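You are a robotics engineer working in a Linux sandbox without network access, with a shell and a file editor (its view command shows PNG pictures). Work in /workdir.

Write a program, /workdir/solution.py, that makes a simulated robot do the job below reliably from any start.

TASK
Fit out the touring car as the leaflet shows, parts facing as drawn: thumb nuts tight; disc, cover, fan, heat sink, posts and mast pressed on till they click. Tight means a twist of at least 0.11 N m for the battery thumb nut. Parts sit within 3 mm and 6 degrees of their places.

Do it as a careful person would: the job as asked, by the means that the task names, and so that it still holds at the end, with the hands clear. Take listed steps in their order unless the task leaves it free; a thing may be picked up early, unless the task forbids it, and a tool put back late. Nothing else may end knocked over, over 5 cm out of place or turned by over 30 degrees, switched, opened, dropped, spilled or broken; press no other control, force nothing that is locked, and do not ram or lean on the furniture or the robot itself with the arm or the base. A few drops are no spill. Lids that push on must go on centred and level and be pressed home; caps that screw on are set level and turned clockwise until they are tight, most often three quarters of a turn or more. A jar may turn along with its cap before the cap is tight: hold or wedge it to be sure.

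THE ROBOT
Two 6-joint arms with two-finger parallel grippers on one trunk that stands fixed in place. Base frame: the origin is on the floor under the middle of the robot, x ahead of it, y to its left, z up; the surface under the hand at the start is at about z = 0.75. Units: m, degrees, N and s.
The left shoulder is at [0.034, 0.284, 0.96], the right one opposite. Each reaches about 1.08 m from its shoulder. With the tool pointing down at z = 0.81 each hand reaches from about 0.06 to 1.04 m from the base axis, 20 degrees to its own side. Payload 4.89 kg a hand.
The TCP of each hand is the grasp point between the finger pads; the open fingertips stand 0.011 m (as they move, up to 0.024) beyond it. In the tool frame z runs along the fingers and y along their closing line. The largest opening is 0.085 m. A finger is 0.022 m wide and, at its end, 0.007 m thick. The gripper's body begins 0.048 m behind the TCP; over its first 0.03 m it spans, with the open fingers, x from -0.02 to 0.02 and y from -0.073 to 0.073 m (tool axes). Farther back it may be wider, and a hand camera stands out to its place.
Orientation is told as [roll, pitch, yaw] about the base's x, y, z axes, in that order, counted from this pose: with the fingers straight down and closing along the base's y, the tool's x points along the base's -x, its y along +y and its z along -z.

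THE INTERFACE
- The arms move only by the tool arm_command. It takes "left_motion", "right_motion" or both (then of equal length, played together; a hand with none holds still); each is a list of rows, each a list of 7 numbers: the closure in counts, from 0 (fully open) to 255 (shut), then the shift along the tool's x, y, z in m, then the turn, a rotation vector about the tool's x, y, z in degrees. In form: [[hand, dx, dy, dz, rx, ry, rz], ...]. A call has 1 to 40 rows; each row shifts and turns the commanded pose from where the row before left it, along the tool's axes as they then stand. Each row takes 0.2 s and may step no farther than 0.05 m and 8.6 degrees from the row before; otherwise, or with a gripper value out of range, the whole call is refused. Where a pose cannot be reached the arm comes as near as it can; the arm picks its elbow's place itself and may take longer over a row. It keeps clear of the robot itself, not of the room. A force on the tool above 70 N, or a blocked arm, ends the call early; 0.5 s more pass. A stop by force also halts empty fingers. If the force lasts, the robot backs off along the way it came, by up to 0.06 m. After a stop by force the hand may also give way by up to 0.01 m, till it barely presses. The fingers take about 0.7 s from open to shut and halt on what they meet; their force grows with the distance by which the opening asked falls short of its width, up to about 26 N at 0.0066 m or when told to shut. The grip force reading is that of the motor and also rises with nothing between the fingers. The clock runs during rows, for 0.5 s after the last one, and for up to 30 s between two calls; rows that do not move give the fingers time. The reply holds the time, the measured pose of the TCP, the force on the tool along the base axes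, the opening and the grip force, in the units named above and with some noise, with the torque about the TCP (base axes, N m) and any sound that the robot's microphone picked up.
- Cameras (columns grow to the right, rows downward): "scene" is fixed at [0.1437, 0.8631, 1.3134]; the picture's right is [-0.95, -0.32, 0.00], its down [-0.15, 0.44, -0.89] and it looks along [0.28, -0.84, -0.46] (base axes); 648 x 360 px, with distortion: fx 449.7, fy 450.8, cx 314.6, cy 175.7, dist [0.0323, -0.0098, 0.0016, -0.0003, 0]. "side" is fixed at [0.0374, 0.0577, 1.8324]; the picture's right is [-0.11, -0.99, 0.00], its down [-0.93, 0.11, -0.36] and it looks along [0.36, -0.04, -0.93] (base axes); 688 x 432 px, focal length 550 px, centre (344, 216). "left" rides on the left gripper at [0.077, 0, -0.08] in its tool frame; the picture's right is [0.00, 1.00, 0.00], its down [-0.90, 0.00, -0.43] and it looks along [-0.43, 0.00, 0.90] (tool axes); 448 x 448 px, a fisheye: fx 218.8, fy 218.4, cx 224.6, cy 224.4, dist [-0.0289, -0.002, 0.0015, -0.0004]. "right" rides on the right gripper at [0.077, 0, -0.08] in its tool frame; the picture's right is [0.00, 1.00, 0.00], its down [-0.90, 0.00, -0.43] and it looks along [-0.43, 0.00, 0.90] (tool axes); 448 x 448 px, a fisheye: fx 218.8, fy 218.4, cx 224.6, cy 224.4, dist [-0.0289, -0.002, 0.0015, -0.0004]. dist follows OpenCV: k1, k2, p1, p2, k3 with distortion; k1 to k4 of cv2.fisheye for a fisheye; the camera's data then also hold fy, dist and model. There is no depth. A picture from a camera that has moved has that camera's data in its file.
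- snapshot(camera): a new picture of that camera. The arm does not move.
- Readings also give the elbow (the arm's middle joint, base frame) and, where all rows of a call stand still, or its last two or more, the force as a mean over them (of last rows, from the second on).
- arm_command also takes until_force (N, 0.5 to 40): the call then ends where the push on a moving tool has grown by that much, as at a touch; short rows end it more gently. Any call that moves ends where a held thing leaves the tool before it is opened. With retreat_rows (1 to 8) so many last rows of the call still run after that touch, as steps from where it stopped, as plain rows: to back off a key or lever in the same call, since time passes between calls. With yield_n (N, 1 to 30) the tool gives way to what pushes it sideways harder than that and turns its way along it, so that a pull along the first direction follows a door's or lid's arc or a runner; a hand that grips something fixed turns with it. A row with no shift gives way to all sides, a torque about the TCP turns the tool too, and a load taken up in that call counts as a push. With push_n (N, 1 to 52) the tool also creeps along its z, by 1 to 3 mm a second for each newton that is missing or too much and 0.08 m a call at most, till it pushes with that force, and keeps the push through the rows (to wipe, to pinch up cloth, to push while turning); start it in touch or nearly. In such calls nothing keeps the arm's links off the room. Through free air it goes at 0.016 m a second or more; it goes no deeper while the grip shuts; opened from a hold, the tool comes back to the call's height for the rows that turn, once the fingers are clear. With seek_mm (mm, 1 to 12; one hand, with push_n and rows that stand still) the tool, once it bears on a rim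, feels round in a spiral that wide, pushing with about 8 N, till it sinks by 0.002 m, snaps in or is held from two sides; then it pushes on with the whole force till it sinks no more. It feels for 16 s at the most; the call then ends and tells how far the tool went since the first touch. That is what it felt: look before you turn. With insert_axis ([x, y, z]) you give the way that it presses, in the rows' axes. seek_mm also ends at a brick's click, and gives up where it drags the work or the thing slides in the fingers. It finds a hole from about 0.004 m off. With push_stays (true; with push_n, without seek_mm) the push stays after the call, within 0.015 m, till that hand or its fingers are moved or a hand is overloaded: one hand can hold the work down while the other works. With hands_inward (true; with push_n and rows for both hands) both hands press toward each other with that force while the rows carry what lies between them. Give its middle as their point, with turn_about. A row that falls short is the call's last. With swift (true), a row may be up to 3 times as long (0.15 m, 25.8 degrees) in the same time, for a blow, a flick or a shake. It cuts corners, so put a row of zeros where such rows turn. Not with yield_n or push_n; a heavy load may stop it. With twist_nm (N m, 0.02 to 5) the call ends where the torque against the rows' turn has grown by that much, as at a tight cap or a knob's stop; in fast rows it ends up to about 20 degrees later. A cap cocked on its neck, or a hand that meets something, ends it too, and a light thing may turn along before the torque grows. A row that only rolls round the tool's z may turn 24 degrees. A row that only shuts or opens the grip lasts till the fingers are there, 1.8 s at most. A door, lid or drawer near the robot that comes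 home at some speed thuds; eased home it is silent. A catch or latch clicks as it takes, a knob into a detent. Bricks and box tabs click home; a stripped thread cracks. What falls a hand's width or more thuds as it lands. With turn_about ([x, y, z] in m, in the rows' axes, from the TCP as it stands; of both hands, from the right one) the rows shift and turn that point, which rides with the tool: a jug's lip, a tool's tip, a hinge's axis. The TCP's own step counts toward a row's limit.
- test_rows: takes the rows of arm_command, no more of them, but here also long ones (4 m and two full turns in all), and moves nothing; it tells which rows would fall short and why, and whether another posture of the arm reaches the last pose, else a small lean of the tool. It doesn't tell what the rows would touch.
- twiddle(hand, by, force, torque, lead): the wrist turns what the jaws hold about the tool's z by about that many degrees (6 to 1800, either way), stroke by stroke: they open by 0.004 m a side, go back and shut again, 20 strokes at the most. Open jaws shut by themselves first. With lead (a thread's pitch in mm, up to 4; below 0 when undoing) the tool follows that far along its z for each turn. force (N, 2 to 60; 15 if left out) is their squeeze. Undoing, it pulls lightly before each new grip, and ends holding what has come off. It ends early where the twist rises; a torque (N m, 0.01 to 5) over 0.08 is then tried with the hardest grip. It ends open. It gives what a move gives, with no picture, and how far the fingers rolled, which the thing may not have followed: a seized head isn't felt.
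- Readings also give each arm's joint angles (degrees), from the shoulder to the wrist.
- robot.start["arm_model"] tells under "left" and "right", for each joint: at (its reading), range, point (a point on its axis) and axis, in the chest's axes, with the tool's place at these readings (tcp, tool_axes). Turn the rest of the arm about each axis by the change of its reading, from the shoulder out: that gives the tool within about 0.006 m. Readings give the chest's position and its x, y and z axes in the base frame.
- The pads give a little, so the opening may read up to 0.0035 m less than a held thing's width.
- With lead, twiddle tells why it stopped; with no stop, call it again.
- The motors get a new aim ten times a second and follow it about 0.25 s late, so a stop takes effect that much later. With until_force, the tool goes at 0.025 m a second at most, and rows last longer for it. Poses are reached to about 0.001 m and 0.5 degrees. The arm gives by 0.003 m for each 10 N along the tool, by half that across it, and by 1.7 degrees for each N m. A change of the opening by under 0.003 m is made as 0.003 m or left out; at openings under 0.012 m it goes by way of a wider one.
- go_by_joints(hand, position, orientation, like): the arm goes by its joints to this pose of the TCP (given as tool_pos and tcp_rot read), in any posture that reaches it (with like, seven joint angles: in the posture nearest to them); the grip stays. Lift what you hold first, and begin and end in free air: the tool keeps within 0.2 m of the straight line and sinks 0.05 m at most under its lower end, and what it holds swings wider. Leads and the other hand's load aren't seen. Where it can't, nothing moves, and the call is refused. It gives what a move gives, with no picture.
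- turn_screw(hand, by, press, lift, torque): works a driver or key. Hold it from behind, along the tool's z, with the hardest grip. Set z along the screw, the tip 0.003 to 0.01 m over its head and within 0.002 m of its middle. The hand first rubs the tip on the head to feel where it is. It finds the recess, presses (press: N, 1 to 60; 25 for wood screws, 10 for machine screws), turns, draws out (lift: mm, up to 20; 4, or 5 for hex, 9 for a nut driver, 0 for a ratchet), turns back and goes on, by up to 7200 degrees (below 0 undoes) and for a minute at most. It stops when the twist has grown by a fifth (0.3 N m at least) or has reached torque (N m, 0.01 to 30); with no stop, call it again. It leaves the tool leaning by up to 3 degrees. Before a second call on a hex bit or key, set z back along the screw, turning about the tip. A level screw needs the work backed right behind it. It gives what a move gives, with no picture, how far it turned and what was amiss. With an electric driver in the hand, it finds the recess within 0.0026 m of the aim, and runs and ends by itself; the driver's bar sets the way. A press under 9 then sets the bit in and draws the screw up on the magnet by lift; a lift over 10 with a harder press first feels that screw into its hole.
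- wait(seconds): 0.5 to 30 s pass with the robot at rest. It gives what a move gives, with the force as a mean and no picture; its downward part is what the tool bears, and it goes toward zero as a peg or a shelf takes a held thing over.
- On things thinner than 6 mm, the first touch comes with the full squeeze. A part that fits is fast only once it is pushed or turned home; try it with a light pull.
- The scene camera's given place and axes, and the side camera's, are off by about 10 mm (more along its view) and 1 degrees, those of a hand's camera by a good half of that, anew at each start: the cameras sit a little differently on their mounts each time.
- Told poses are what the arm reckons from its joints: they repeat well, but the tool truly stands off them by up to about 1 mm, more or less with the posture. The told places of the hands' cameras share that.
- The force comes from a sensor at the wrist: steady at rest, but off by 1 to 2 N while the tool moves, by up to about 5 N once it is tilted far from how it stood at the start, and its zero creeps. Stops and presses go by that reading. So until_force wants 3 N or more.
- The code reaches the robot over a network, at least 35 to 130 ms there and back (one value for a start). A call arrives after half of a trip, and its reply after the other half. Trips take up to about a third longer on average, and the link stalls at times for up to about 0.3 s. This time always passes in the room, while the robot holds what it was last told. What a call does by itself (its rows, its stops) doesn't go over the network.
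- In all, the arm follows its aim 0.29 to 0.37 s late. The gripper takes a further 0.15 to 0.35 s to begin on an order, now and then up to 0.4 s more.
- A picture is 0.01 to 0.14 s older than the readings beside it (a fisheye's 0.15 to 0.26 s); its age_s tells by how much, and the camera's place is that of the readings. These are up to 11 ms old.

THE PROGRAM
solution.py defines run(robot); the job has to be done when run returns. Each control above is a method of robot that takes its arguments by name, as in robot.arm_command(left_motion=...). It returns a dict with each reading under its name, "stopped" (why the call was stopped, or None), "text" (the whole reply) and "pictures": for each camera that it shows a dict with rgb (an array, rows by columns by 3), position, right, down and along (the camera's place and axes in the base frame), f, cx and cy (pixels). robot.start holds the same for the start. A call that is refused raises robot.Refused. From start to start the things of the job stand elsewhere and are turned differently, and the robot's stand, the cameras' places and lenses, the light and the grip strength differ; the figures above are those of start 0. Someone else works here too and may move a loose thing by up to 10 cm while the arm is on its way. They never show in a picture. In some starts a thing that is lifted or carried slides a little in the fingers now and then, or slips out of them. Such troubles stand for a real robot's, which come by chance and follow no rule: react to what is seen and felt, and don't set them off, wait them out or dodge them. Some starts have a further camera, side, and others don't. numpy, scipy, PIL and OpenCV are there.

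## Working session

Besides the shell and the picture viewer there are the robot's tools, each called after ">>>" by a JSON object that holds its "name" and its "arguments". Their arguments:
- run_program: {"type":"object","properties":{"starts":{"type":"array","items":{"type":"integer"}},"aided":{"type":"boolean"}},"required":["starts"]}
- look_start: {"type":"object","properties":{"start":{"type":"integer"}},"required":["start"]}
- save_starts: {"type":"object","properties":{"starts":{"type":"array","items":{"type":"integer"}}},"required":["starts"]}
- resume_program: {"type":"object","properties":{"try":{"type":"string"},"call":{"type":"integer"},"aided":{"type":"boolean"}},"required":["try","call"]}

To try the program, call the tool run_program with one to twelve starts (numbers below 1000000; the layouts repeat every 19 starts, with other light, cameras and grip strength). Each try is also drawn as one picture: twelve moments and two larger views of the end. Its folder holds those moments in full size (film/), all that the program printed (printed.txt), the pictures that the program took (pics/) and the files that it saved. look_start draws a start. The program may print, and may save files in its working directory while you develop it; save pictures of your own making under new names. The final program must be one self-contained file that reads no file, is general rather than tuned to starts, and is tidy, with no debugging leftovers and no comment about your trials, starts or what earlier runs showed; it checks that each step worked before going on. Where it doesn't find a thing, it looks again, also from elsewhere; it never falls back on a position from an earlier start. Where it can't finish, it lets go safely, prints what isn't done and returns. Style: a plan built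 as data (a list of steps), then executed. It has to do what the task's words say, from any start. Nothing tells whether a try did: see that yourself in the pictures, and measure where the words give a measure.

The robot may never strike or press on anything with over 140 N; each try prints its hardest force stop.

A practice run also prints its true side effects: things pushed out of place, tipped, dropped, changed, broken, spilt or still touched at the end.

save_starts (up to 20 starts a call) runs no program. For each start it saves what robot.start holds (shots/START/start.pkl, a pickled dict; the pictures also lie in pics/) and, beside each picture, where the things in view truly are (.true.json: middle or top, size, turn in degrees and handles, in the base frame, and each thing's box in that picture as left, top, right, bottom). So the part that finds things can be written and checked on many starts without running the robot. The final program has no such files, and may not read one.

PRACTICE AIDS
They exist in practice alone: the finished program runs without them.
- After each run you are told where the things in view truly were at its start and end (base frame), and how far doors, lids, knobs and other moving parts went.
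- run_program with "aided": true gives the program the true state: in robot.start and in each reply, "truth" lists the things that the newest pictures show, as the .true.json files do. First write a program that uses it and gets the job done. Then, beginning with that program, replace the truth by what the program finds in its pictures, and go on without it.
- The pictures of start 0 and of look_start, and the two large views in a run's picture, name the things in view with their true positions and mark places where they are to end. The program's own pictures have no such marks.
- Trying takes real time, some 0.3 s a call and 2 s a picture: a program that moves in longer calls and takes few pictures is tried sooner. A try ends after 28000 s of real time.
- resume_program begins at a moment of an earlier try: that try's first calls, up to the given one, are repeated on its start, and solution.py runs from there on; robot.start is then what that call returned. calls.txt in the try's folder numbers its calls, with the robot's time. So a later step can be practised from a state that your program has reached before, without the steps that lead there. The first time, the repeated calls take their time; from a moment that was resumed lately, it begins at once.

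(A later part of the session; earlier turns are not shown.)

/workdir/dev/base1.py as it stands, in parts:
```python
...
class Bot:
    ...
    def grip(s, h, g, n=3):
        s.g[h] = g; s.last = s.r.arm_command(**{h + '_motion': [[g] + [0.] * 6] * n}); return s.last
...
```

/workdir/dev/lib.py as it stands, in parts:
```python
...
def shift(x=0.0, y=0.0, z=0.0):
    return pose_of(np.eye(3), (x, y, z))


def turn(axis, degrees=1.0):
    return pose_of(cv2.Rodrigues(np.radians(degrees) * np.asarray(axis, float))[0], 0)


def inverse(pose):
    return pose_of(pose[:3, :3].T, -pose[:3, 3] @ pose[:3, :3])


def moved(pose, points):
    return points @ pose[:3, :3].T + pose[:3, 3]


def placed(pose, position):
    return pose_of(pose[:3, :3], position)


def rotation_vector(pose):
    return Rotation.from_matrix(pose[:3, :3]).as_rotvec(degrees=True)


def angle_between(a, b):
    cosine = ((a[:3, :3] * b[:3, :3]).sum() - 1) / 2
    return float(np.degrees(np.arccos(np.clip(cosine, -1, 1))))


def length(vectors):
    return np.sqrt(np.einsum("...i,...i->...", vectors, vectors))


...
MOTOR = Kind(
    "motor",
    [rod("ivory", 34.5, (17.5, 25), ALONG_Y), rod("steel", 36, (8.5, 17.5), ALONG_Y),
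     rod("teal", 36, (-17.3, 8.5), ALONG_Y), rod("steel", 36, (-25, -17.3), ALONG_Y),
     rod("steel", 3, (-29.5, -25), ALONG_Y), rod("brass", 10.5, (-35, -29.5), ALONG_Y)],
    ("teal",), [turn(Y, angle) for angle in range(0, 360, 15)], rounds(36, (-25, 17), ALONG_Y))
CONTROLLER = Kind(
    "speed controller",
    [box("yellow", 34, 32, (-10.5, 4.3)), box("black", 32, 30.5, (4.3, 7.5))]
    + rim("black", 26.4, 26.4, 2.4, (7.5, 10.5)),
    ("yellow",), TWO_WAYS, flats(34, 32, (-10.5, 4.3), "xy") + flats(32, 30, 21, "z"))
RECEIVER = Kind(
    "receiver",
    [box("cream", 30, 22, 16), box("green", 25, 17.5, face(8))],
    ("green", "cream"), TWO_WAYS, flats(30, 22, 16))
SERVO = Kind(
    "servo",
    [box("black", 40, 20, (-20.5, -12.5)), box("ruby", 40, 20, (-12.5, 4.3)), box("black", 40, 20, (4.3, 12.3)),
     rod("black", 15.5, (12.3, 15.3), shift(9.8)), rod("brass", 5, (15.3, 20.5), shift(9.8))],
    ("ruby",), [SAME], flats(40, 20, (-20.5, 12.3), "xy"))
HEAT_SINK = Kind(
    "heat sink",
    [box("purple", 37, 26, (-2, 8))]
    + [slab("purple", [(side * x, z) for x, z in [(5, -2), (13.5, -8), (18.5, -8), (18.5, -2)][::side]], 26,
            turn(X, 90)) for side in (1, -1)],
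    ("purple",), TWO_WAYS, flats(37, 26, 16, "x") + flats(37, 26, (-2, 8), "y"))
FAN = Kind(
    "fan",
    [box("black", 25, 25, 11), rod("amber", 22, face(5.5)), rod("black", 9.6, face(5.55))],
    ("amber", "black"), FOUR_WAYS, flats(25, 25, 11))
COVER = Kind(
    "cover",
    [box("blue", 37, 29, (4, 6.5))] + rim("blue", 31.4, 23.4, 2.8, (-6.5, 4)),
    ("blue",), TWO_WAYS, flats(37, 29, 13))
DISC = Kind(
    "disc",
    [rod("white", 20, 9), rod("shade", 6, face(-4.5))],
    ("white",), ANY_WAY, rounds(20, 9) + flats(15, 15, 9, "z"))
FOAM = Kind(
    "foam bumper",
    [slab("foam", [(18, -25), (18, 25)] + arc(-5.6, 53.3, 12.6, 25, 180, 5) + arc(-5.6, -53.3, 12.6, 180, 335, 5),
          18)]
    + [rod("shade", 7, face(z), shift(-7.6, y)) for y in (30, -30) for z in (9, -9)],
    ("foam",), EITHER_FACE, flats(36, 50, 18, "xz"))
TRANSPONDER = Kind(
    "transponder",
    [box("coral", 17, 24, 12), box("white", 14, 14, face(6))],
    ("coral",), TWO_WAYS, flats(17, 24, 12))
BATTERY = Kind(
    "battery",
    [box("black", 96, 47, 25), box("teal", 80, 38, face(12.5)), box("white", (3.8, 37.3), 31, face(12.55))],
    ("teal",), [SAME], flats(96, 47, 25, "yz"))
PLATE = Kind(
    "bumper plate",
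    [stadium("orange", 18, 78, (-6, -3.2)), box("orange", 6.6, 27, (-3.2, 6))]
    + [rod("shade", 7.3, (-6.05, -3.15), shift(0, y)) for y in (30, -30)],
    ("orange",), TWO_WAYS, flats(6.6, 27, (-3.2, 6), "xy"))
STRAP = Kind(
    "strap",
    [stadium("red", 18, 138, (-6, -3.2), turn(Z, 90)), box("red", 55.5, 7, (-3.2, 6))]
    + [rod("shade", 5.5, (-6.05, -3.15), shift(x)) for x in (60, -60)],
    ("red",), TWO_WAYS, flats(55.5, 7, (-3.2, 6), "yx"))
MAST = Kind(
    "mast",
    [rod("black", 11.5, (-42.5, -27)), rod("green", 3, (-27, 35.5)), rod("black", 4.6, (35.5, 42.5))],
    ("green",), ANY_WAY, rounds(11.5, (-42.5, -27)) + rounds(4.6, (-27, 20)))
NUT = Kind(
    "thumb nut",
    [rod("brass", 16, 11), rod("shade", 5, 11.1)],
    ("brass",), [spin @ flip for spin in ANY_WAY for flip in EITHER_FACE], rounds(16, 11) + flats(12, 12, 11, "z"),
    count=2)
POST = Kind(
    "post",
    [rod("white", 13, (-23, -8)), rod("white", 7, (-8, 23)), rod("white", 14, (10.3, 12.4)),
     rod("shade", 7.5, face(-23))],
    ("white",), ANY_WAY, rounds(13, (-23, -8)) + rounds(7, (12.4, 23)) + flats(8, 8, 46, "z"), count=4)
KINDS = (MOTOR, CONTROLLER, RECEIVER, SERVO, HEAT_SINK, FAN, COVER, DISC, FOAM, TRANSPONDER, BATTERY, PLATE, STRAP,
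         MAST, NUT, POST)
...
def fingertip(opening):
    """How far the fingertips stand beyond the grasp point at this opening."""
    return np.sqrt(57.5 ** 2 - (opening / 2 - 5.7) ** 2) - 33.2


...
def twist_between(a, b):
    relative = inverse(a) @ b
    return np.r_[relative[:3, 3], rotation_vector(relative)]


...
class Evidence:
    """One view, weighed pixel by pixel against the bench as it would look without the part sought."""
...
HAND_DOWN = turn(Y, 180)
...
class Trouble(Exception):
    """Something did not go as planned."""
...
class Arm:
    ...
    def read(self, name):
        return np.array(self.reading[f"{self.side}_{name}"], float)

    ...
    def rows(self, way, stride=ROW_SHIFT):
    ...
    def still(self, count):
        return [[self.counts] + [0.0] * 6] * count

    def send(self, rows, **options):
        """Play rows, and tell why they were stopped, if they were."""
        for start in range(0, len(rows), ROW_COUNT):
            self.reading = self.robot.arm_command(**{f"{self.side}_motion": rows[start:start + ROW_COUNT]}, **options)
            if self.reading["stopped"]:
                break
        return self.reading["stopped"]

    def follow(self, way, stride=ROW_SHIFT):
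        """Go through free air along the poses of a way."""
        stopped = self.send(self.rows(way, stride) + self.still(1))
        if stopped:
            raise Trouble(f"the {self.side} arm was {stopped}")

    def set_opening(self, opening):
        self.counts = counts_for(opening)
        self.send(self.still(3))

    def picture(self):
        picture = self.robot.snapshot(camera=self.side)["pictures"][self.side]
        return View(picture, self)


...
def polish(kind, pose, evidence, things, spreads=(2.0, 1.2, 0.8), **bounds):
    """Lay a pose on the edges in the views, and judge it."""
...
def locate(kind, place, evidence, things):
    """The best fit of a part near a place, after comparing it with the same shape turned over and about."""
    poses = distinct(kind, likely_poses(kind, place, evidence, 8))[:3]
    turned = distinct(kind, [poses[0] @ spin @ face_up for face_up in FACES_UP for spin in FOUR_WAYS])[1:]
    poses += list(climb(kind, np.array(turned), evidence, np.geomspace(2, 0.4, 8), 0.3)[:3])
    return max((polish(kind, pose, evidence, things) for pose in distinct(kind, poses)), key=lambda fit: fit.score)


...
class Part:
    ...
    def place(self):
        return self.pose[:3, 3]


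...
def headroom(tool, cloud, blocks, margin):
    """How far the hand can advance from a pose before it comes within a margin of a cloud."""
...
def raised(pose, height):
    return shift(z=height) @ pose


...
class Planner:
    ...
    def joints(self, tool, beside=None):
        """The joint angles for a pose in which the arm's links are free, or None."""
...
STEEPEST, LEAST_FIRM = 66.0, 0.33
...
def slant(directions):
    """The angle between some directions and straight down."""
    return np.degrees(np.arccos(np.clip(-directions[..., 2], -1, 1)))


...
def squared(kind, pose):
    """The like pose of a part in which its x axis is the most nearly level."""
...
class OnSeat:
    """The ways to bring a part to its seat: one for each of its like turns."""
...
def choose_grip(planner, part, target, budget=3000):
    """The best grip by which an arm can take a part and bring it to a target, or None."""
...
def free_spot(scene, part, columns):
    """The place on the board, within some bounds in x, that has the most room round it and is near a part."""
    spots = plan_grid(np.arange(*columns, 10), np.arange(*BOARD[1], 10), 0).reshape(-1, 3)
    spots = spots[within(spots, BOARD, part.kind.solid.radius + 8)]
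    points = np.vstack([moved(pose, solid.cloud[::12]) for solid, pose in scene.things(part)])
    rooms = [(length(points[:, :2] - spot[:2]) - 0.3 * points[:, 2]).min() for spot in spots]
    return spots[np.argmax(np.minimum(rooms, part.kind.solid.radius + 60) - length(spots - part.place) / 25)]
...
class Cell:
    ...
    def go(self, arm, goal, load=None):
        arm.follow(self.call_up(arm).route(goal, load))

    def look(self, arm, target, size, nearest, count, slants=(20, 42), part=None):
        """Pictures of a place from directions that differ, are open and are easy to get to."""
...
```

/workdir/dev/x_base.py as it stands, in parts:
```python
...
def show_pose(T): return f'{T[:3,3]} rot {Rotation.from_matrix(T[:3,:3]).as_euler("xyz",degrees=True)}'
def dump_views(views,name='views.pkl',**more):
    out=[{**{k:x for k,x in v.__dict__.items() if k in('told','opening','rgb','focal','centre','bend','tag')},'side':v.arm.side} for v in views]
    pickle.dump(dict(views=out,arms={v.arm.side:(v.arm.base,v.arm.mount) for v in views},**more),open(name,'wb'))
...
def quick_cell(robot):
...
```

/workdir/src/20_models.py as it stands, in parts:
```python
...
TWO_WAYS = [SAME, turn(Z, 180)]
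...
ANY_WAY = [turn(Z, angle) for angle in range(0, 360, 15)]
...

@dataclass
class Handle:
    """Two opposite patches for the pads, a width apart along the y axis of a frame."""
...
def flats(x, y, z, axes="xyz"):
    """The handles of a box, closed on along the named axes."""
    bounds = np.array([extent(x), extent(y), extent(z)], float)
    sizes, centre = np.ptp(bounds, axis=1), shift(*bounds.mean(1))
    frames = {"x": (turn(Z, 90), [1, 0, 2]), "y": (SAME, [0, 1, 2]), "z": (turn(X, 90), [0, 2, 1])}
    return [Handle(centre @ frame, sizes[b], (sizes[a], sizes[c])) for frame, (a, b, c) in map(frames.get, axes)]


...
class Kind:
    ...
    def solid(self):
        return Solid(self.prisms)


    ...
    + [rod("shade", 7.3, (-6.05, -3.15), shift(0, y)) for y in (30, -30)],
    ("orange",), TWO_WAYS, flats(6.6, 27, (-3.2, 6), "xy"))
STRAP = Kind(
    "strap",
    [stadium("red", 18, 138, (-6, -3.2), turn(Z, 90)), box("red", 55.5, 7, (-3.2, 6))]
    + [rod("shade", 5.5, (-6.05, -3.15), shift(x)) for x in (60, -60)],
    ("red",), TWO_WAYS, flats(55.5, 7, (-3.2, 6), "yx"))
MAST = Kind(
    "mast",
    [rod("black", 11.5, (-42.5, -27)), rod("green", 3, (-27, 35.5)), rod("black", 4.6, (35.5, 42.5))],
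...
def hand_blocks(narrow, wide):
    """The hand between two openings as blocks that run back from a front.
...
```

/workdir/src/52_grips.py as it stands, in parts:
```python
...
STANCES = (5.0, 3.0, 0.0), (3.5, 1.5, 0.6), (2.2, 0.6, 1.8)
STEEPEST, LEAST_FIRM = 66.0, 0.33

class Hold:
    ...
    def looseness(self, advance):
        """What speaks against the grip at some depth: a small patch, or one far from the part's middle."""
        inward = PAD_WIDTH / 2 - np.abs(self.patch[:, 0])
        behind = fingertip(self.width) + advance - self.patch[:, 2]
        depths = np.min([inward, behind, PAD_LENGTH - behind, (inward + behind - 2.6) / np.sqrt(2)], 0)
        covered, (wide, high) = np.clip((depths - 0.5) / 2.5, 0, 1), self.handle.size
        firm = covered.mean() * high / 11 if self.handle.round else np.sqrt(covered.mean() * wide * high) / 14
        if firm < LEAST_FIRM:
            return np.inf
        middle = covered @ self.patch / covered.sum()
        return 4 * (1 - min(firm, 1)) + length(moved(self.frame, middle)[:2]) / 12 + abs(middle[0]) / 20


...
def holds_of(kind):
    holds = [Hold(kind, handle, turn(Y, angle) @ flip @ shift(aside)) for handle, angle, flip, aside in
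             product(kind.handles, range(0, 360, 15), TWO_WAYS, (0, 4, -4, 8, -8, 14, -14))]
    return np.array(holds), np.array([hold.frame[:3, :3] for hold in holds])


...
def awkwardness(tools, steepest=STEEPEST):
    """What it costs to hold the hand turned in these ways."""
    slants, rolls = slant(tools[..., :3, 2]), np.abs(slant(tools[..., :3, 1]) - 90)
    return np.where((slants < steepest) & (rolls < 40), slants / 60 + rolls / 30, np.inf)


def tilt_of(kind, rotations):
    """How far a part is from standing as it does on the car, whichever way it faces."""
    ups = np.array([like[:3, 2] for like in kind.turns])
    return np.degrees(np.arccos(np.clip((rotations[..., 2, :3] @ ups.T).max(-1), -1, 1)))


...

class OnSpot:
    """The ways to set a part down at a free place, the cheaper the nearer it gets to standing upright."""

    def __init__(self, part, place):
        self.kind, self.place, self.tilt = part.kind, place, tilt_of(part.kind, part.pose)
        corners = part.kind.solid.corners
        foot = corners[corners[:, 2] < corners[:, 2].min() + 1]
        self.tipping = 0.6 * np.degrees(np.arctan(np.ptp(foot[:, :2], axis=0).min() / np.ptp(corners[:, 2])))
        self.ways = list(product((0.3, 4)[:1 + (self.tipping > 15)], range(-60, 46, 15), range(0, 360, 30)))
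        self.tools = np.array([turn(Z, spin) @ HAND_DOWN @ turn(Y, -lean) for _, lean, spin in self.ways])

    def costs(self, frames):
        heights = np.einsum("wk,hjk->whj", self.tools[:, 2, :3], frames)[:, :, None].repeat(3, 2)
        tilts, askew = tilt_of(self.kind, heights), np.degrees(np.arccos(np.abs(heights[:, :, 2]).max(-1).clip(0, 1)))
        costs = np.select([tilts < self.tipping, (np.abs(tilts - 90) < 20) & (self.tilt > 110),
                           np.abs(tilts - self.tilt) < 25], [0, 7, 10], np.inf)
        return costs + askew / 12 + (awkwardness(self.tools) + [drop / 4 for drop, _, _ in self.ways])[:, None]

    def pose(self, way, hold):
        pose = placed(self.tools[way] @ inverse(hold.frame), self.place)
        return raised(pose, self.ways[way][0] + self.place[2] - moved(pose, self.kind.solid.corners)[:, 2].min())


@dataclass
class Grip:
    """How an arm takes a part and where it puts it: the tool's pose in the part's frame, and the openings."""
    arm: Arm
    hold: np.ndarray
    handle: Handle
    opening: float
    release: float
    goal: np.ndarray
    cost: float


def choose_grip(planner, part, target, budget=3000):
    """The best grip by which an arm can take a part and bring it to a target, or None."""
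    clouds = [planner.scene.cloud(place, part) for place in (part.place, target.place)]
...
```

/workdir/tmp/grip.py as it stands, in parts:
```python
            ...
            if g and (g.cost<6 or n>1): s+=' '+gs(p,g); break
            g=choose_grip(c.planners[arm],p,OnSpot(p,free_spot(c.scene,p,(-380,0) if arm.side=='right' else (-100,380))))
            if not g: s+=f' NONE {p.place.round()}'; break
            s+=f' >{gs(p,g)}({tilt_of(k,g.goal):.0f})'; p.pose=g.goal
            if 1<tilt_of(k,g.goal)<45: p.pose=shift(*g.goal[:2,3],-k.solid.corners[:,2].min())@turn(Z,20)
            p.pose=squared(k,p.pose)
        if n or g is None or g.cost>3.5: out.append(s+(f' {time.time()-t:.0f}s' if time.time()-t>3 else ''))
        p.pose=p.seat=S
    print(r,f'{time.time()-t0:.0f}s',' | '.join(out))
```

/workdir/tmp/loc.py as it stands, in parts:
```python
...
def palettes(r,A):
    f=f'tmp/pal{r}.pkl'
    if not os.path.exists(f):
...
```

```bash
cd /workdir && sed -i 's/        p.pose=p.seat=S$/        p.pose=p.seat=raised(S,-10*(k is FOAM))/' tmp/grip.py && ./py tmp/why.py 18:FOAM 3:FOAM 9:FOAM 16:COVER 17:COVER 12:PLATE 14:DISC | grep -v -A3 seat | sed 's/np.float64//g; s/, dtype=float32//; s/array//' | awk '/seat/{s=3;next} s>0{s--;next} {print}'; cat tmp/showc.py
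```

```text
18:FOAM [151.14 228.66  -6.23] rot [-0.03 -0.15 84.38]
    4.0 (15, 0, (36.0), 14, (-9.1, 0, ([139., 202.,   0.])), True, 174)
    4.0 (15, 0, (36.0), 14, (-9.1, 0, ([139., 202.,   0.])), True, -6)
    4.2 (30, 0, (36.0), 14, (-10.7, 0, ([139., 202.,   0.])), True, 174)
    4.2 (30, 0, (36.0), 14, (-10.7, 0, ([139., 202.,   0.])), True, -6)
3:FOAM [232.23 213.83   2.85] rot [-179.6   -42.27  -89.69]
9:FOAM [203.06 220.16   2.17] rot [-115.59  -89.77   27.06]
    0.8 (0, 0, (18.0), 14, (1.6, 0, ([214., 202.,   0.])), True, 1)
    0.8 (0, 0, (18.0), 14, (1.6, 0, ([214., 202.,   0.])), True, -179)
    0.8 (0, 0, (18.0), 14, (1.6, 0, ([210., 202.,   0.])), True, 1)
    0.8 (0, 0, (18.0), 14, (1.6, 0, ([210., 202.,   0.])), True, -179)
16:COVER [162.85 -78.74   6.01] rot [-0.77  0.15 87.33]
    inf (1, 0, (37.0), (8.8), (-23.6, 0, ([168., -51.,  29.])), True, 177)
    inf (1, 0, (37.0), (8.8), (-23.6, 0, ([168., -51.,  29.])), True, 177)
    inf (1, 0, (37.0), (8.8), (-23.6, 0, ([168., -51.,  29.])), True, 177)
    inf (1, 0, (37.0), (8.8), (-23.6, 0, ([168., -51.,  29.])), True, 177)
17:COVER [180.14 -73.12   6.39] rot [-0.9  -0.85 90.74]
    4.0 (31, 1, (29.0), 14, (-8.4, 0, ([158., -99.,   0.])), False, -89)
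    inf (44, 1, (37.0), 14, (-16.9, 0, ([ 210., -100.,    0.])), True, 1)
    inf (1, 1, (37.0), (8.8), (-22.8, 0, ([183., -51.,  29.])), True, -179)
    inf (1, 1, (37.0), (8.8), (-22.8, 0, ([183., -51.,  29.])), True, 1)
12:PLATE [  1.08 228.9   -9.75] rot [179.88 -57.31  94.34]
    inf (3, 0, (27.0), (6.8), (3.7, 0, ([-14., 254., -16.])), True, -86)
    inf (3, 0, (27.0), (6.8), (3.7, 0, ([-14., 254., -16.])), True, 94)
    inf (18, 0, (27.0), (6.1), (-2.9, 0, ([ 13., 256., -16.])), True, -86)
    inf (18, 0, (27.0), (6.1), (-2.9, 0, ([ 13., 256., -16.])), True, 94)
14:DISC [  78.42 -130.87  -11.68] rot [179.74  -0.5   19.19]
    1.7 (1, 1, 20, (6.7), (3.5, 0, ([  59., -122.,  -16.])), True, 94)
    1.7 (1, 1, 20, (6.7), (3.5, 8, ([100., -69.,  66.])), True, -86)
    1.7 (1, 1, 20, (6.8), (3.5, 0, ([  57., -137.,  -16.])), False, 79)
    1.7 (1, 1, 20, (6.8), (3.5, 0, ([  56., -132.,  -16.])), False, 64)
from tools import *
@lru_cache(2)
def LV(r): return load_views(f'010_start{r}')
def closeups(r,k,idx=0):
    V,D=LV(r); W=[v for v in V if KINDS[v.tag[0]] is k]; return W[3*idx:3*idx+3]
if __name__=='__main__':
  rows=[];row=[]
  for a in sys.argv[1:]:
    r,name=a.split(':'); idx=int(name[-1]) if name[-1].isdigit() else 0; k=globals()[name.rstrip('0123456789')]
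    W=closeups(r,k,idx)
    row+=[overlay(v,[],v.tag[1],k.solid.radius*2+12,240) for v in W]
    if len(row)==6: rows.append(row); row=[]
  sheet(rows+([row] if row else []),'tmp/o.png')
```

```bash
cd /workdir && sed -i 's/k.solid.radius\*2+12,240/k.solid.radius*2+70,240/' tmp/showc.py && ./py tmp/showc.py 18:FOAM 3:FOAM 9:FOAM 16:COVER 17:COVER 12:PLATE 14:DISC 12:NUT
```

```text
(no output)
```

View /workdir/tmp/o.png

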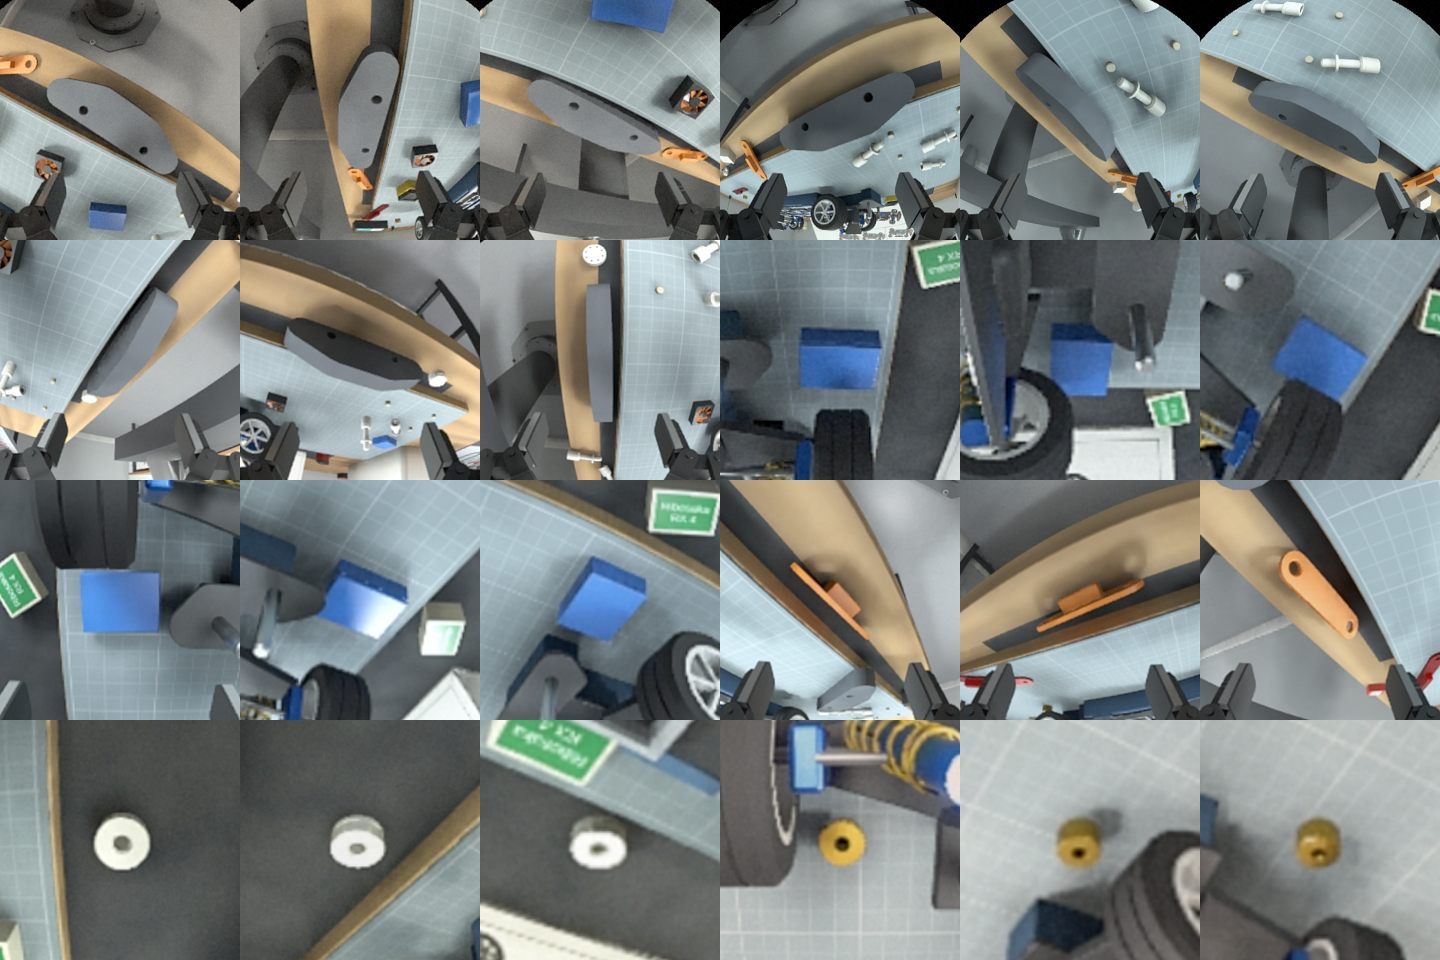

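```bash
cd /workdir && python3 - <<'EOF'
p='/workdir/src/20_models.py'; s=open(p).read()
s=s.replace('''("orange",), TWO_WAYS, flats(6.6, 27, (-3.2, 6), "xy"))''','''("orange",), TWO_WAYS,
    flats(6.6, 27, (-3.2, 6), "xy") + flats(18, 60, (-6, -3.2), "x")
    + flats(18, (15, 39), (-6, -3.2), "z") + flats(18, (-39, -15), (-6, -3.2), "z"))''')
s=s.replace('''("red",), TWO_WAYS, flats(55.5, 7, (-3.2, 6), "yx"))''','''("red",), TWO_WAYS,
    flats(55.5, 7, (-3.2, 6), "yx") + flats(120, 18, (-6, -3.2), "y")
    + flats((29, 55), 18, (-6, -3.2), "z") + flats((-55, -29), 18, (-6, -3.2), "z"))''')
open(p,'w').write(s)
p='/workdir/src/52_grips.py'; s=open(p).read()
s=s.replace("STEEPEST, LEAST_FIRM = 66.0, 0.33","STEEPEST, LEAST_FIRM = 66.0, 0.22")
s=s.replace("(0, 4, -4, 8, -8, 14, -14))]","range(-14, 15, 2))]").replace("(rolls < 40)","(rolls < 50)")
s=s.replace("return 4 * (1 - min(firm, 1)) + ","return 1.5 / min(firm, 1) - 1.5 + ")
a=s.index("class OnSpot:"); b=s.index("@dataclass\nclass Grip")
s=s[:a]+'''class OnSpot:
    """The ways to set a part down at a free place, the cheaper the nearer it gets to standing upright."""

    LEANS = [turn(Y, angle) for angle in range(-45, 61, 15)] + [turn(X, 45), turn(X, -45)]

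    def __init__(self, planner, part, place):
        self.kind, self.place, self.tilt = part.kind, place, tilt_of(part.kind, part.pose)
        corners, skin = part.kind.solid.corners, part.kind.solid.skin(1.5)[0]
        foot = corners[corners[:, 2] < corners[:, 2].min() + 1]
        height = np.average(skin[:, 2], weights=skin[:, 6]) - foot[:, 2].min()
        self.tipping = 0.75 * np.degrees(np.arctan(np.ptp(foot[:, :2], axis=0).min() / 2 / height))
        ways = list(product((0.3, 4)[:1 + (self.tipping > 20)], self.LEANS, ANY_WAY[::2]))
        self.drops = np.array([drop for drop, _, _ in ways])
        self.tools = np.array([spin @ HAND_DOWN @ lean for _, lean, spin in ways])

        cloud, blocks = planner.scene.cloud(place, part), hand_blocks(10, 45)
        leaning = [placed(spin @ HAND_DOWN @ turn(Y, 60), place + 8 * Z) @ shift(z=-35) for spin in ANY_WAY]
        self.open = np.array([headroom(tool, cloud, blocks, 3) > 0 and planner.joints(tool) is not None
                              for tool in leaning])

    def costs(self, frames):
        """A part that is left on its side should point to where the hand can lean for the next grip."""
        rotations = self.tools[:, None, :3, :3].astype(np.float32) @ np.float32(frames).transpose(0, 2, 1)
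        tilts = tilt_of(self.kind, rotations)
        askew = np.degrees(np.arccos(np.abs(rotations[..., 2, :]).max(-1).clip(0, 1)))
        headings = np.round(np.degrees(np.arctan2(rotations[..., 1, 2], rotations[..., 0, 2])) / 15).astype(int)
        cramped = sum(2.0 * ~self.open[(headings + step) % len(ANY_WAY)] for step in (-1, 0, 1))
        costs = np.select([tilts < self.tipping, (np.abs(tilts - 90) < 20) & (self.tilt > 110),
                           np.abs(tilts - self.tilt) < 25], [0, 10 + cramped, 25 + cramped], np.inf)
        return costs + askew / 12 + (awkwardness(self.tools) + self.drops / 4)[:, None]

    def pose(self, way, hold):
        pose = placed(self.tools[way] @ inverse(hold.frame), self.place)
        return raised(pose, self.drops[way] + self.place[2] - moved(pose, self.kind.solid.corners)[:, 2].min())


'''+s[b:]
open(p,'w').write(s)
p='/workdir/tmp/grip.py'; s=open(p).read()
s=s.replace("OnSpot(p,","OnSpot(c.planners[arm],p,").replace("if 1<tilt_of(k,g.goal)<45","if 1<tilt_of(k,g.goal)<60")
open(p,'w').write(s)
EOF
cat > tmp/t.py <<'EOF'
from grip import *
print((HAND_DOWN@turn(Y,60))[:3,:3].round(2))
EOF
./py tmp/t.py; ./all2 tmp/grip.py "1 5 7 9 3" "12 14 16 17 18"
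```

```text
[[-0.5   0.   -0.87]
 [ 0.    1.    0.  ]
 [ 0.87  0.   -0.5 ]]
1 29s spee(1) >c0.7 1/0 w34+7/10(0) c0.7 0/0 w32+10/10 | rece(48) >c1.4 18/30 w22+10/10(0) c0.7 0/0 w22+10/10 | fan(90) >c3.8 45/30 w25+10/10(15) c0.9 0/0 w25+10/10 | post(90) >c28.6 0/0 w7+10/10(90) c5.5 60/30 w13+7/7 4s | post(89) >c9.8 29/60 w13+4/4(0) c0.6 0/0 w7+10/10 | post(89) >c7.8 29/60 w13+4/7(0) c0.6 0/0 w7+10/10 | post(89) c4.8 59/30 w13+7/10
5 31s moto(20) >c0.5 5/15 w36+10/10(0) c3.0 15/15 w36+10/7 6s | serv(90) >c2.1 30/60 w40+10/10(0) c0.1 0/0 w20+10/10 | tran(3) >c0.7 3/0 w17+10/10(0) c1.2 0/0 w24+10/10 | post(90) >c31.2 0/0 w13+10/10(90) >c31.1 0/0 w13+10/10(90) >c31.1 0/0 w13+10/10(90) >c31.1 0/0 w13+10/10(90) 6s | post(89) >c9.7 29/60 w13+4/4(0) c0.7 0/0 w7+10/10
7 26s moto(0) c4.3 21/15 w36+7/7 | spee(1) >c1.2 16/15 w34+10/10(0) c0.7 0/0 w32+10/10 | tran(88) >c4.3 13/45 w17+10/10(30) c1.2 0/0 w24+10/10 | post(89) c5.5 59/30 w13+7/7 | post(88) >c27.1 2/0 w13+10/10(90) c5.0 60/30 w13+7/10 | post(89) >c26.7 1/0 w46+10/10(90) c5.7 60/30 w7+7/10 | post(92) >c25.3 2/0 w13+10/10(90) c5.7 60/30 w7+7/10
9 25s spee(89) >c4.2 14/45 w34+10/10(30) c0.7 0/0 w32+10/10 | disc(1) c3.7 16/15 w20+7/10 4s | foam(90) >c7.0 0/45 w18+10/10(45) c0.2 0/0 w36+10/10 | post(89) >c9.9 29/60 w13+4/4(0) c0.6 0/0 w7+10/10 4s | post(89) >c29.2 1/0 w13+10/10(90) c4.8 60/30 w13+7/10 3s
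3 22s rece(180) >c13.6 60/15 w22+10/10(105) >c2.9 60/45 w22+10/10(0) c0.7 0/0 w22+10/10 | foam(42) c4.4 42/0 w36+7/10 | post(90) >c6.0 60/30 w7+7/10(0) c0.6 0/0 w7+10/10 4s | post(90) >c29.1 0/0 w13+10/10(90) c5.7 60/30 w13+4/10 | post(89) c5.7 59/30 w7+7/10 | post(89) >c28.3 1/0 w46+7/10(90) c5.7 60/30 w7+7/10
12 51s moto(0) c5.4 33/30 w36+7/4 5s | rece(1) >c0.9 15/15 w30+10/10(0) c0.7 0/0 w22+10/10 | serv(88) >c2.1 28/60 w40+10/10(0) c0.1 0/0 w20+10/10 | fan(89) >c3.9 14/60 w25+10/10(15) c0.9 0/0 w25+10/10 | bump(123) >c11.3 36/45 w3+7/10(45) c0.5 0/0 w7+10/10 4s | thum(3) >c4.5 48/45 w16+7/10(0) c0.8 0/0 w16+10/10 7s | thum(89) >c5.3 61/0 w16+7/10(30) c0.8 0/0 w16+10/10 6s | post(90) >c31.1 0/0 w13+10/10(90) >c31.1 0/0 w13+10/10(90) c7.8 45/45 w13+7/7 6s | post(89) c5.6 59/30 w13+4/10 | post(89) >c27.1 1/0 w13+10/10(90) c5.7 60/30 w7+7/10 | post(89) >c9.8 29/60 w13+4/4(0) c1.9 15/15 w7+10/10 5s
14 32s rece(1) >c0.1 1/0 w30+10/10(0) c0.7 0/0 w22+10/10 | disc(179) >c25.3 15/60 w20+4/7(105) >c5.1 15/60 w20+10/10(30) c1.6 0/0 w20+10/10 9s | foam(37) >c5.1 54/45 w36+7/10(0) c0.3 0/0 w36+10/10 | post(89) >c9.9 29/60 w13+4/4(0) c0.6 0/0 w7+10/10 4s | post(89) >c9.9 29/60 w13+4/4(0) c0.6 0/0 w7+10/10 | post(89) >c29.3 1/0 w13+10/10(90) c4.8 60/30 w13+7/10
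16 39s spee(88) >c3.1 43/30 w34+10/10(15) c0.7 0/0 w32+10/10 | fan(0) c4.3 15/15 w25+10/7 | cove(1) NONE [163. -79.   6.] | tran(2) >c0.5 2/0 w17+10/10(0) c1.2 0/0 w24+10/10 | bump(1) >c3.6 1/0 w27+7/10(0) c0.5 0/0 w7+10/10 | thum(2) >c3.6 28/30 w16+7/10(0) c0.8 0/0 w16+10/10 8s | post(90) >c29.2 0/0 w13+10/10(90) c5.0 60/30 w13+7/10 4s | post(87) c5.7 57/30 w13+4/10 | post(89) >c10.4 29/60 w13+4/4(0) c0.6 0/0 w7+10/10 | post(89) >c25.3 1/0 w13+10/10(90) c4.9 60/30 w13+7/10
17 34s rece(0) >c0.4 0/0 w30+10/10(0) c0.7 0/0 w22+10/10 | serv(92) >c36.5 2/0 w40+7/10(90) >c2.2 45/45 w40+10/10(0) c0.1 0/0 w20+10/10 3s | cove(1) NONE [180. -73.   6.] | thum(88) >c5.1 2/60 w16+10/10(30) c0.8 0/0 w16+10/10 4s | post(90) c5.7 60/30 w7+7/10 | post(89) >c31.1 1/0 w13+10/10(90) >c31.1 0/0 w13+10/10(90) c7.8 45/45 w13+7/7 6s | post(93) c4.9 64/30 w13+7/10 | post(88) >c9.7 28/60 w13+4/4(0) c0.6 0/0 w7+10/10 3s
18 29s serv(97) >c29.6 7/0 w40+10/10(90) >c2.2 60/30 w40+10/10(0) c0.1 0/0 w20+10/10 | disc(86) >c6.1 11/30 w20+7/10(45) c1.6 0/0 w20+10/10 8s | foam(0) >c7.3 0/0 w36+4/10(0) c0.3 0/0 w36+10/10 | post(88) >c27.9 2/0 w13+7/10(90) c5.5 60/30 w13+7/7 4s | post(89) >c9.2 44/45 w13+4/4(0) c0.6 0/0 w7+10/10 3s | post(60) c4.5 13/60 w7+10/10
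```

```bash
cd /workdir && python3 - <<'EOF'
p='/workdir/src/40_arm.py'; s=open(p).read()
s=s.replace('''    def set_opening(self, opening):''','''    def settle(self, goal):
        """Go to a nearby pose, closely."""
        for _ in range(3):
            self.follow([goal], 10)
            if length((self.tool - goal)[:3, 3]) < 0.15 and angle_between(self.tool, goal) < 0.12:
                break

    def feel(self, goal, force=4, stride=4):
        """Go to a pose, but stop at a touch; tell how much of the way is left."""
        self.send(self.rows([goal], stride) + self.still(1), until_force=force)
        return length((self.tool - goal)[:3, 3])

    def push(self, force, **options):
        """Press straight down."""
        return self.send(self.still(4), push_n=force, insert_axis=(-self.tool[2, :3]).tolist(), **options)

    def set_opening(self, opening):''')
s=s.replace('''            if self.reading["stopped"]:
                break
''','''            DEBUG(self, options)
            if self.reading["stopped"]:
                break
''')
open(p,'w').write(s)
EOF
cat >> dev/x_base.py <<'EOF'
LOG=open('log.txt','w')
def note(*a): print(*a,file=LOG,flush=True)
SEEN=set()
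def DEBUG(arm,options):
    r=arm.reading
    extra=[l for l in r['text'].split('\n') if not l.startswith(('t:','left_','right_','chest','left joints','right joints'))]
    keys=set(r)-set(arm.robot.start)-{'text','stopped'}
    if extra or keys or options: note(f"    t={r['t']:.0f} {options} z={arm.tool[2,3]:.1f} F={arm.read('contact_force')} w={arm.opening:.1f}",[e[:150] for e in extra],{k:r[k] for k in keys})
EOF
cat > dev/x_try.py <<'EOF'
SEATS=[(MOTOR,(-73,32,47),11,0),(CONTROLLER,(-25,36,39.5),6,0),(RECEIVER,(21,36,37),7,0),(SERVO,(72,36,49.5),12,0),(HEAT_SINK,(-73,32,67),7,1),(FAN,(-25,36,52.5),4,1),(COVER,(21,36,42.5),9,1),(DISC,(81.8,36,69.3),6,1),(FOAM,(191.6,0,48),21,0),(TRANSPONDER,(85,-36,35),4,0),(BATTERY,(0,-33,41.5),7,0),(PLATE,(184,0,53),13,0),(STRAP,(0,-33,60),14,0),(NUT,(60,-33,62.3),11,2),(NUT,(-60,-33,62.3),11,2),(MAST,(-87,-49,71.5),10,1),(POST,(184,30,72.8),10,1),(POST,(184,-30,72.8),10,1),(POST,(-150,28,98.5),10,1),(POST,(-150,-28,98.5),10,1)]
VIEWS=[]
def rel(a,b): return np.round(twist_between(a,b),2)
def inspect(c,arm,p,tag):
    W=c.look(arm,p.place,p.kind.solid.radius,95+0.6*p.kind.solid.radius,3,(15,45),p); things=c.scene.things(p)
    for v in W: v.tag=(tag,KINDS.index(p.kind),p.pose)
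    VIEWS.extend(W)
    return [Evidence(v,things) for v in W],things
def in_hand(c,p,g,tag):
    a=g.arm; v=a.picture(); things=c.scene.things(p); P=a.tool@inverse(g.hold); v.tag=(tag,KINDS.index(p.kind),P); VIEWS.append(v)
    f=polish(p.kind,P,[Evidence(v,things)],things,doubt=(1,.2,.4,.5,1.5,.5),axes=a.tool)
    note('  ',tag,'support %.2f'%f.support,rel(placed(a.tool,P[:3,3]),f.pose@inverse(P)@placed(a.tool,P[:3,3])))
    if f.support>.3: g.hold=inverse(f.pose)@a.tool
def take(c,p,g):
    a=g.arm; T=p.pose@g.hold; a.set_opening(g.opening)
    depth=fingertip(g.handle.width)-moved(inverse(g.hold),p.kind.solid.corners)[:,2].min()
    c.go(a,T@shift(z=-min(depth,40)-15)); a.settle(T@shift(z=-min(depth,40)-15))
    left=a.feel(T,6); a.set_opening(0); note('   took: left %.1f'%left,'width %.1f/%.1f'%(a.opening,g.handle.width),a.read('contact_force'),rel(T,a.tool))
    g.hold=inverse(p.pose)@a.tool
    a.follow([raised(a.tool,14)],4)
    a.follow([raised(a.tool,60)]); in_hand(c,p,g,'lifted')
def leave(a,g):
    a.set_opening(g.release); a.follow([a.tool@shift(z=-25)],8); a.follow([raised(a.tool,50)])
def run(robot):
    c=quick_cell(robot)
    try:
      for k,S,entry,mode in SEATS:
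        S=shift(*S); p=next(p for p in c.scene.parts if p.kind is k and p.seat is None); note(k.name)
        try:
          for n in range(4):
            arm=c.arms[int(p.place[0]<-100)]
            E,things=inspect(c,arm,p,'loose'); f=locate(k,p.place,E,things); p.pose=squared(k,f.pose)
            note('  located %.2f'%f.support,show_pose(p.pose))
            if f.support<.35: raise Trouble('lost')
            pl=c.planners[arm]; g=choose_grip(pl,p,OnSeat(k,S,3 if k is NUT else STEEPEST))
            direct=g and (g.cost<6 or n>1)
            if not direct: g=choose_grip(pl,p,OnSpot(pl,p,free_spot(c.scene,p,(-380,0) if arm.side=='right' else (-100,380))))
            if not g: raise Trouble('no grip')
            note(f"  grip direct={direct} c{g.cost:.1f} {slant((p.pose@g.hold)[:3,2]):.0f}/{slant((g.goal@g.hold)[:3,2]):.0f} w{g.handle.width:.0f}+{g.opening-g.handle.width:.0f}/{g.release-g.handle.width:.0f}")
            take(c,p,g)
            if direct: break
            c.go(arm,raised(g.goal,25)@g.hold,(p,g.hold)); in_hand(c,p,g,'above spot')
            note('   down, left %.1f'%arm.feel(g.goal@g.hold,3)); leave(arm,g); p.pose=g.goal
          c.go(arm,raised(g.goal,entry+35)@g.hold,(p,g.hold))
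          arm.feel(raised(g.goal,entry+5)@g.hold); in_hand(c,p,g,'hover')
          arm.settle(raised(g.goal,entry+3)@g.hold)
          def gap(): return (arm.tool@inverse(g.hold))[:3,3]-g.goal[:3,3]
          arm.feel(raised(g.goal,0 if k is FOAM else -2)@g.hold,4,2); note('   felt',gap())
          if gap()[2]>(1 if mode!=2 else entry-1.2) or mode==1:
              arm.push(25 if mode==1 else 10,seek_mm=3); note('   sought',gap())
          if mode==2:
              for _ in range(3):
                  arm.reading=robot.twiddle(hand=arm.side,by=1080,torque=0.15,lead=0.8); DEBUG(arm,{'twiddle':1}); note('   twiddled',gap(),arm.reading['stopped'])
                  if arm.reading['stopped'] or 'tight' in arm.reading['text'] : break
          leave(arm,g); p.pose=p.seat=g.goal
          if k is FOAM: p.pose=raised(g.goal,-10)
          E,things=inspect(c,arm,p,'seated'); f=polish(k,p.pose,E,things); note('  seated %.2f'%f.support,f.pose[:3,3]-p.place,rotation_vector(f.pose@inverse(p.pose)))
        except Trouble as e:
            note('  TROUBLE',e); p.seat=True; arm.set_opening(min(arm.opening+10,85)); arm.follow([raised(arm.tool,60)])
    except Exception: note(traceback.format_exc())
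    dump_views(VIEWS,leaflet=c.scene.leaflet); print(time.process_time())
EOF
cat > tmp/t.py <<'EOF'
from loc import *
for r in (0,2):
    palettes(r,{})
EOF
./py tmp/t.py; sed -i 's/^def show_pose(T).*/&\ndef note(*a): pass/' dev/tools.py; cat >> dev/fake.py <<'EOF'
import lib; lib.DEBUG=lambda *a: None
EOF
python3 build.py dev/x_base.py dev/x_try.py
```

```text
(no output)
```

>>> {"name": "run_program", "arguments": {"starts": [2,7]}}

```text
start 2: the program ran to its end; ended at 1793 s after 807 calls; force stops 0; side effects: none; picture: runs/013_start2/film.png
truly, at the start (base frame, m): car servo middle [0.586, 0.272, 0.786], turned 155.0 degrees; car receiver middle [0.582, 0.344, 0.774], turned -139.0 degrees; car speed controller middle [0.802, 0.313, 0.76], turned -15.0 degrees; car motor middle [0.811, -0.204, 0.768], turned 63.0 degrees; race battery middle [0.606, -0.315, 0.778], turned -91.0 degrees; battery strap middle [0.467, -0.154, 0.772], turned -89.0 degrees; foam bumper middle [0.453, 0.18, 0.775], turned -154.0 degrees; bumper plate middle [0.471, -0.013, 0.772], turned -17.0 degrees; lap transponder middle [0.503, -0.297, 0.772], turned 31.0 degrees; servo disc middle [0.749, 0.358, 0.77], turned 178.0 degrees; receiver cover middle [0.732, 0.284, 0.772], turned 110.0 degrees; cooling fan middle [0.541, 0.217, 0.771], turned -102.0 degrees; motor heat sink middle [0.749, -0.174, 0.774], turned 93.0 degrees; battery thumb nut middle [0.516, -0.178, 0.771], turned -15.0 degrees; battery thumb nut middle [0.422, -0.167, 0.755], turned 173.0 degrees; body shell post middle [0.533, 0.313, 0.773], turned -82.0 degrees
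truly, at the end (base frame, m): car servo middle [0.607, 0.096, 0.815], turned -90.0 degrees; car receiver middle [0.606, 0.046, 0.803], turned -90.0 degrees; car speed controller middle [0.607, 0.0, 0.805], turned -90.0 degrees; car motor middle [0.616, -0.049, 0.813], turned 105.0 degrees; race battery middle [0.676, 0.024, 0.807], turned -90.0 degrees; battery strap middle [0.676, 0.024, 0.826], turned -90.0 degrees; foam bumper middle [0.642, 0.216, 0.804], turned -90.0 degrees; bumper plate middle [0.642, 0.209, 0.819], turned -90.0 degrees; lap transponder middle [0.679, 0.11, 0.801], turned 90.0 degrees; servo disc middle [0.607, 0.106, 0.836], turned -169.0 degrees; receiver cover middle [0.607, 0.046, 0.809], turned 90.0 degrees; cooling fan middle [0.607, 0.0, 0.819], turned -90.0 degrees; motor heat sink middle [0.611, -0.048, 0.83], turned 90.0 degrees; battery thumb nut middle [0.659, -0.044, 0.8], turned 63.0 degrees; battery thumb nut middle [0.676, 0.085, 0.829], turned -161.0 degrees; body shell post middle [0.672, -0.125, 0.866], turned 15.0 degrees
105.572816052

start 7: the program ran to its end; ended at 1691 s after 654 calls; force stops 0; side effects: none; picture: runs/013_start7/film.png
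truly, at the start (base frame, m): car servo middle [0.829, 0.224, 0.77], turned 127.0 degrees; car receiver middle [0.646, 0.277, 0.774], turned 6.0 degrees; car speed controller middle [0.596, -0.101, 0.776], turned -107.0 degrees; car motor middle [0.733, -0.24, 0.784], turned 84.0 degrees; race battery middle [0.498, -0.386, 0.778], turned -113.0 degrees; battery strap middle [0.66, -0.399, 0.772], turned -114.0 degrees; foam bumper middle [0.462, 0.085, 0.759], turned -10.0 degrees; bumper plate middle [0.533, -0.01, 0.772], turned 0.0 degrees; lap transponder middle [0.799, -0.442, 0.762], turned -167.0 degrees; servo disc middle [0.814, 0.12, 0.754], turned 39.0 degrees; receiver cover middle [0.822, 0.304, 0.764], turned -27.0 degrees; cooling fan middle [0.736, 0.242, 0.771], turned -97.0 degrees; motor heat sink middle [0.859, -0.311, 0.758], turned 117.0 degrees; battery thumb nut middle [0.598, -0.263, 0.771], turned -176.0 degrees; battery thumb nut middle [0.522, -0.301, 0.771], turned 35.0 degrees; body shell post middle [0.595, 0.203, 0.773], turned -104.0 degrees
truly, at the end (base frame, m): car servo middle [0.829, 0.224, 0.77], turned 127.0 degrees; car receiver middle [0.657, -0.004, 0.803], turned -90.0 degrees; car speed controller middle [0.596, -0.101, 0.776], turned -107.0 degrees; car motor middle [0.733, -0.24, 0.784], turned 84.0 degrees; race battery middle [0.726, -0.026, 0.807], turned -90.0 degrees; battery strap middle [0.66, -0.399, 0.772], turned -114.0 degrees; foam bumper middle [0.693, 0.167, 0.804], turned -91.0 degrees; bumper plate middle [0.533, -0.01, 0.772], turned 0.0 degrees; lap transponder middle [0.729, 0.06, 0.801], turned -90.0 degrees; servo disc middle [0.814, 0.12, 0.754], turned 39.0 degrees; receiver cover middle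 [0.657, -0.004, 0.809], turned -90.0 degrees; cooling fan middle [0.655, -0.051, 0.8], turned -90.0 degrees; motor heat sink middle [0.859, -0.311, 0.758], turned 117.0 degrees; battery thumb nut middle [0.726, 0.035, 0.829], turned -62.0 degrees; battery thumb nut middle [0.726, -0.085, 0.829], turned 13.0 degrees; body shell post middle [0.759, 0.295, 0.773], turned -93.0 degrees
93.306933232
```

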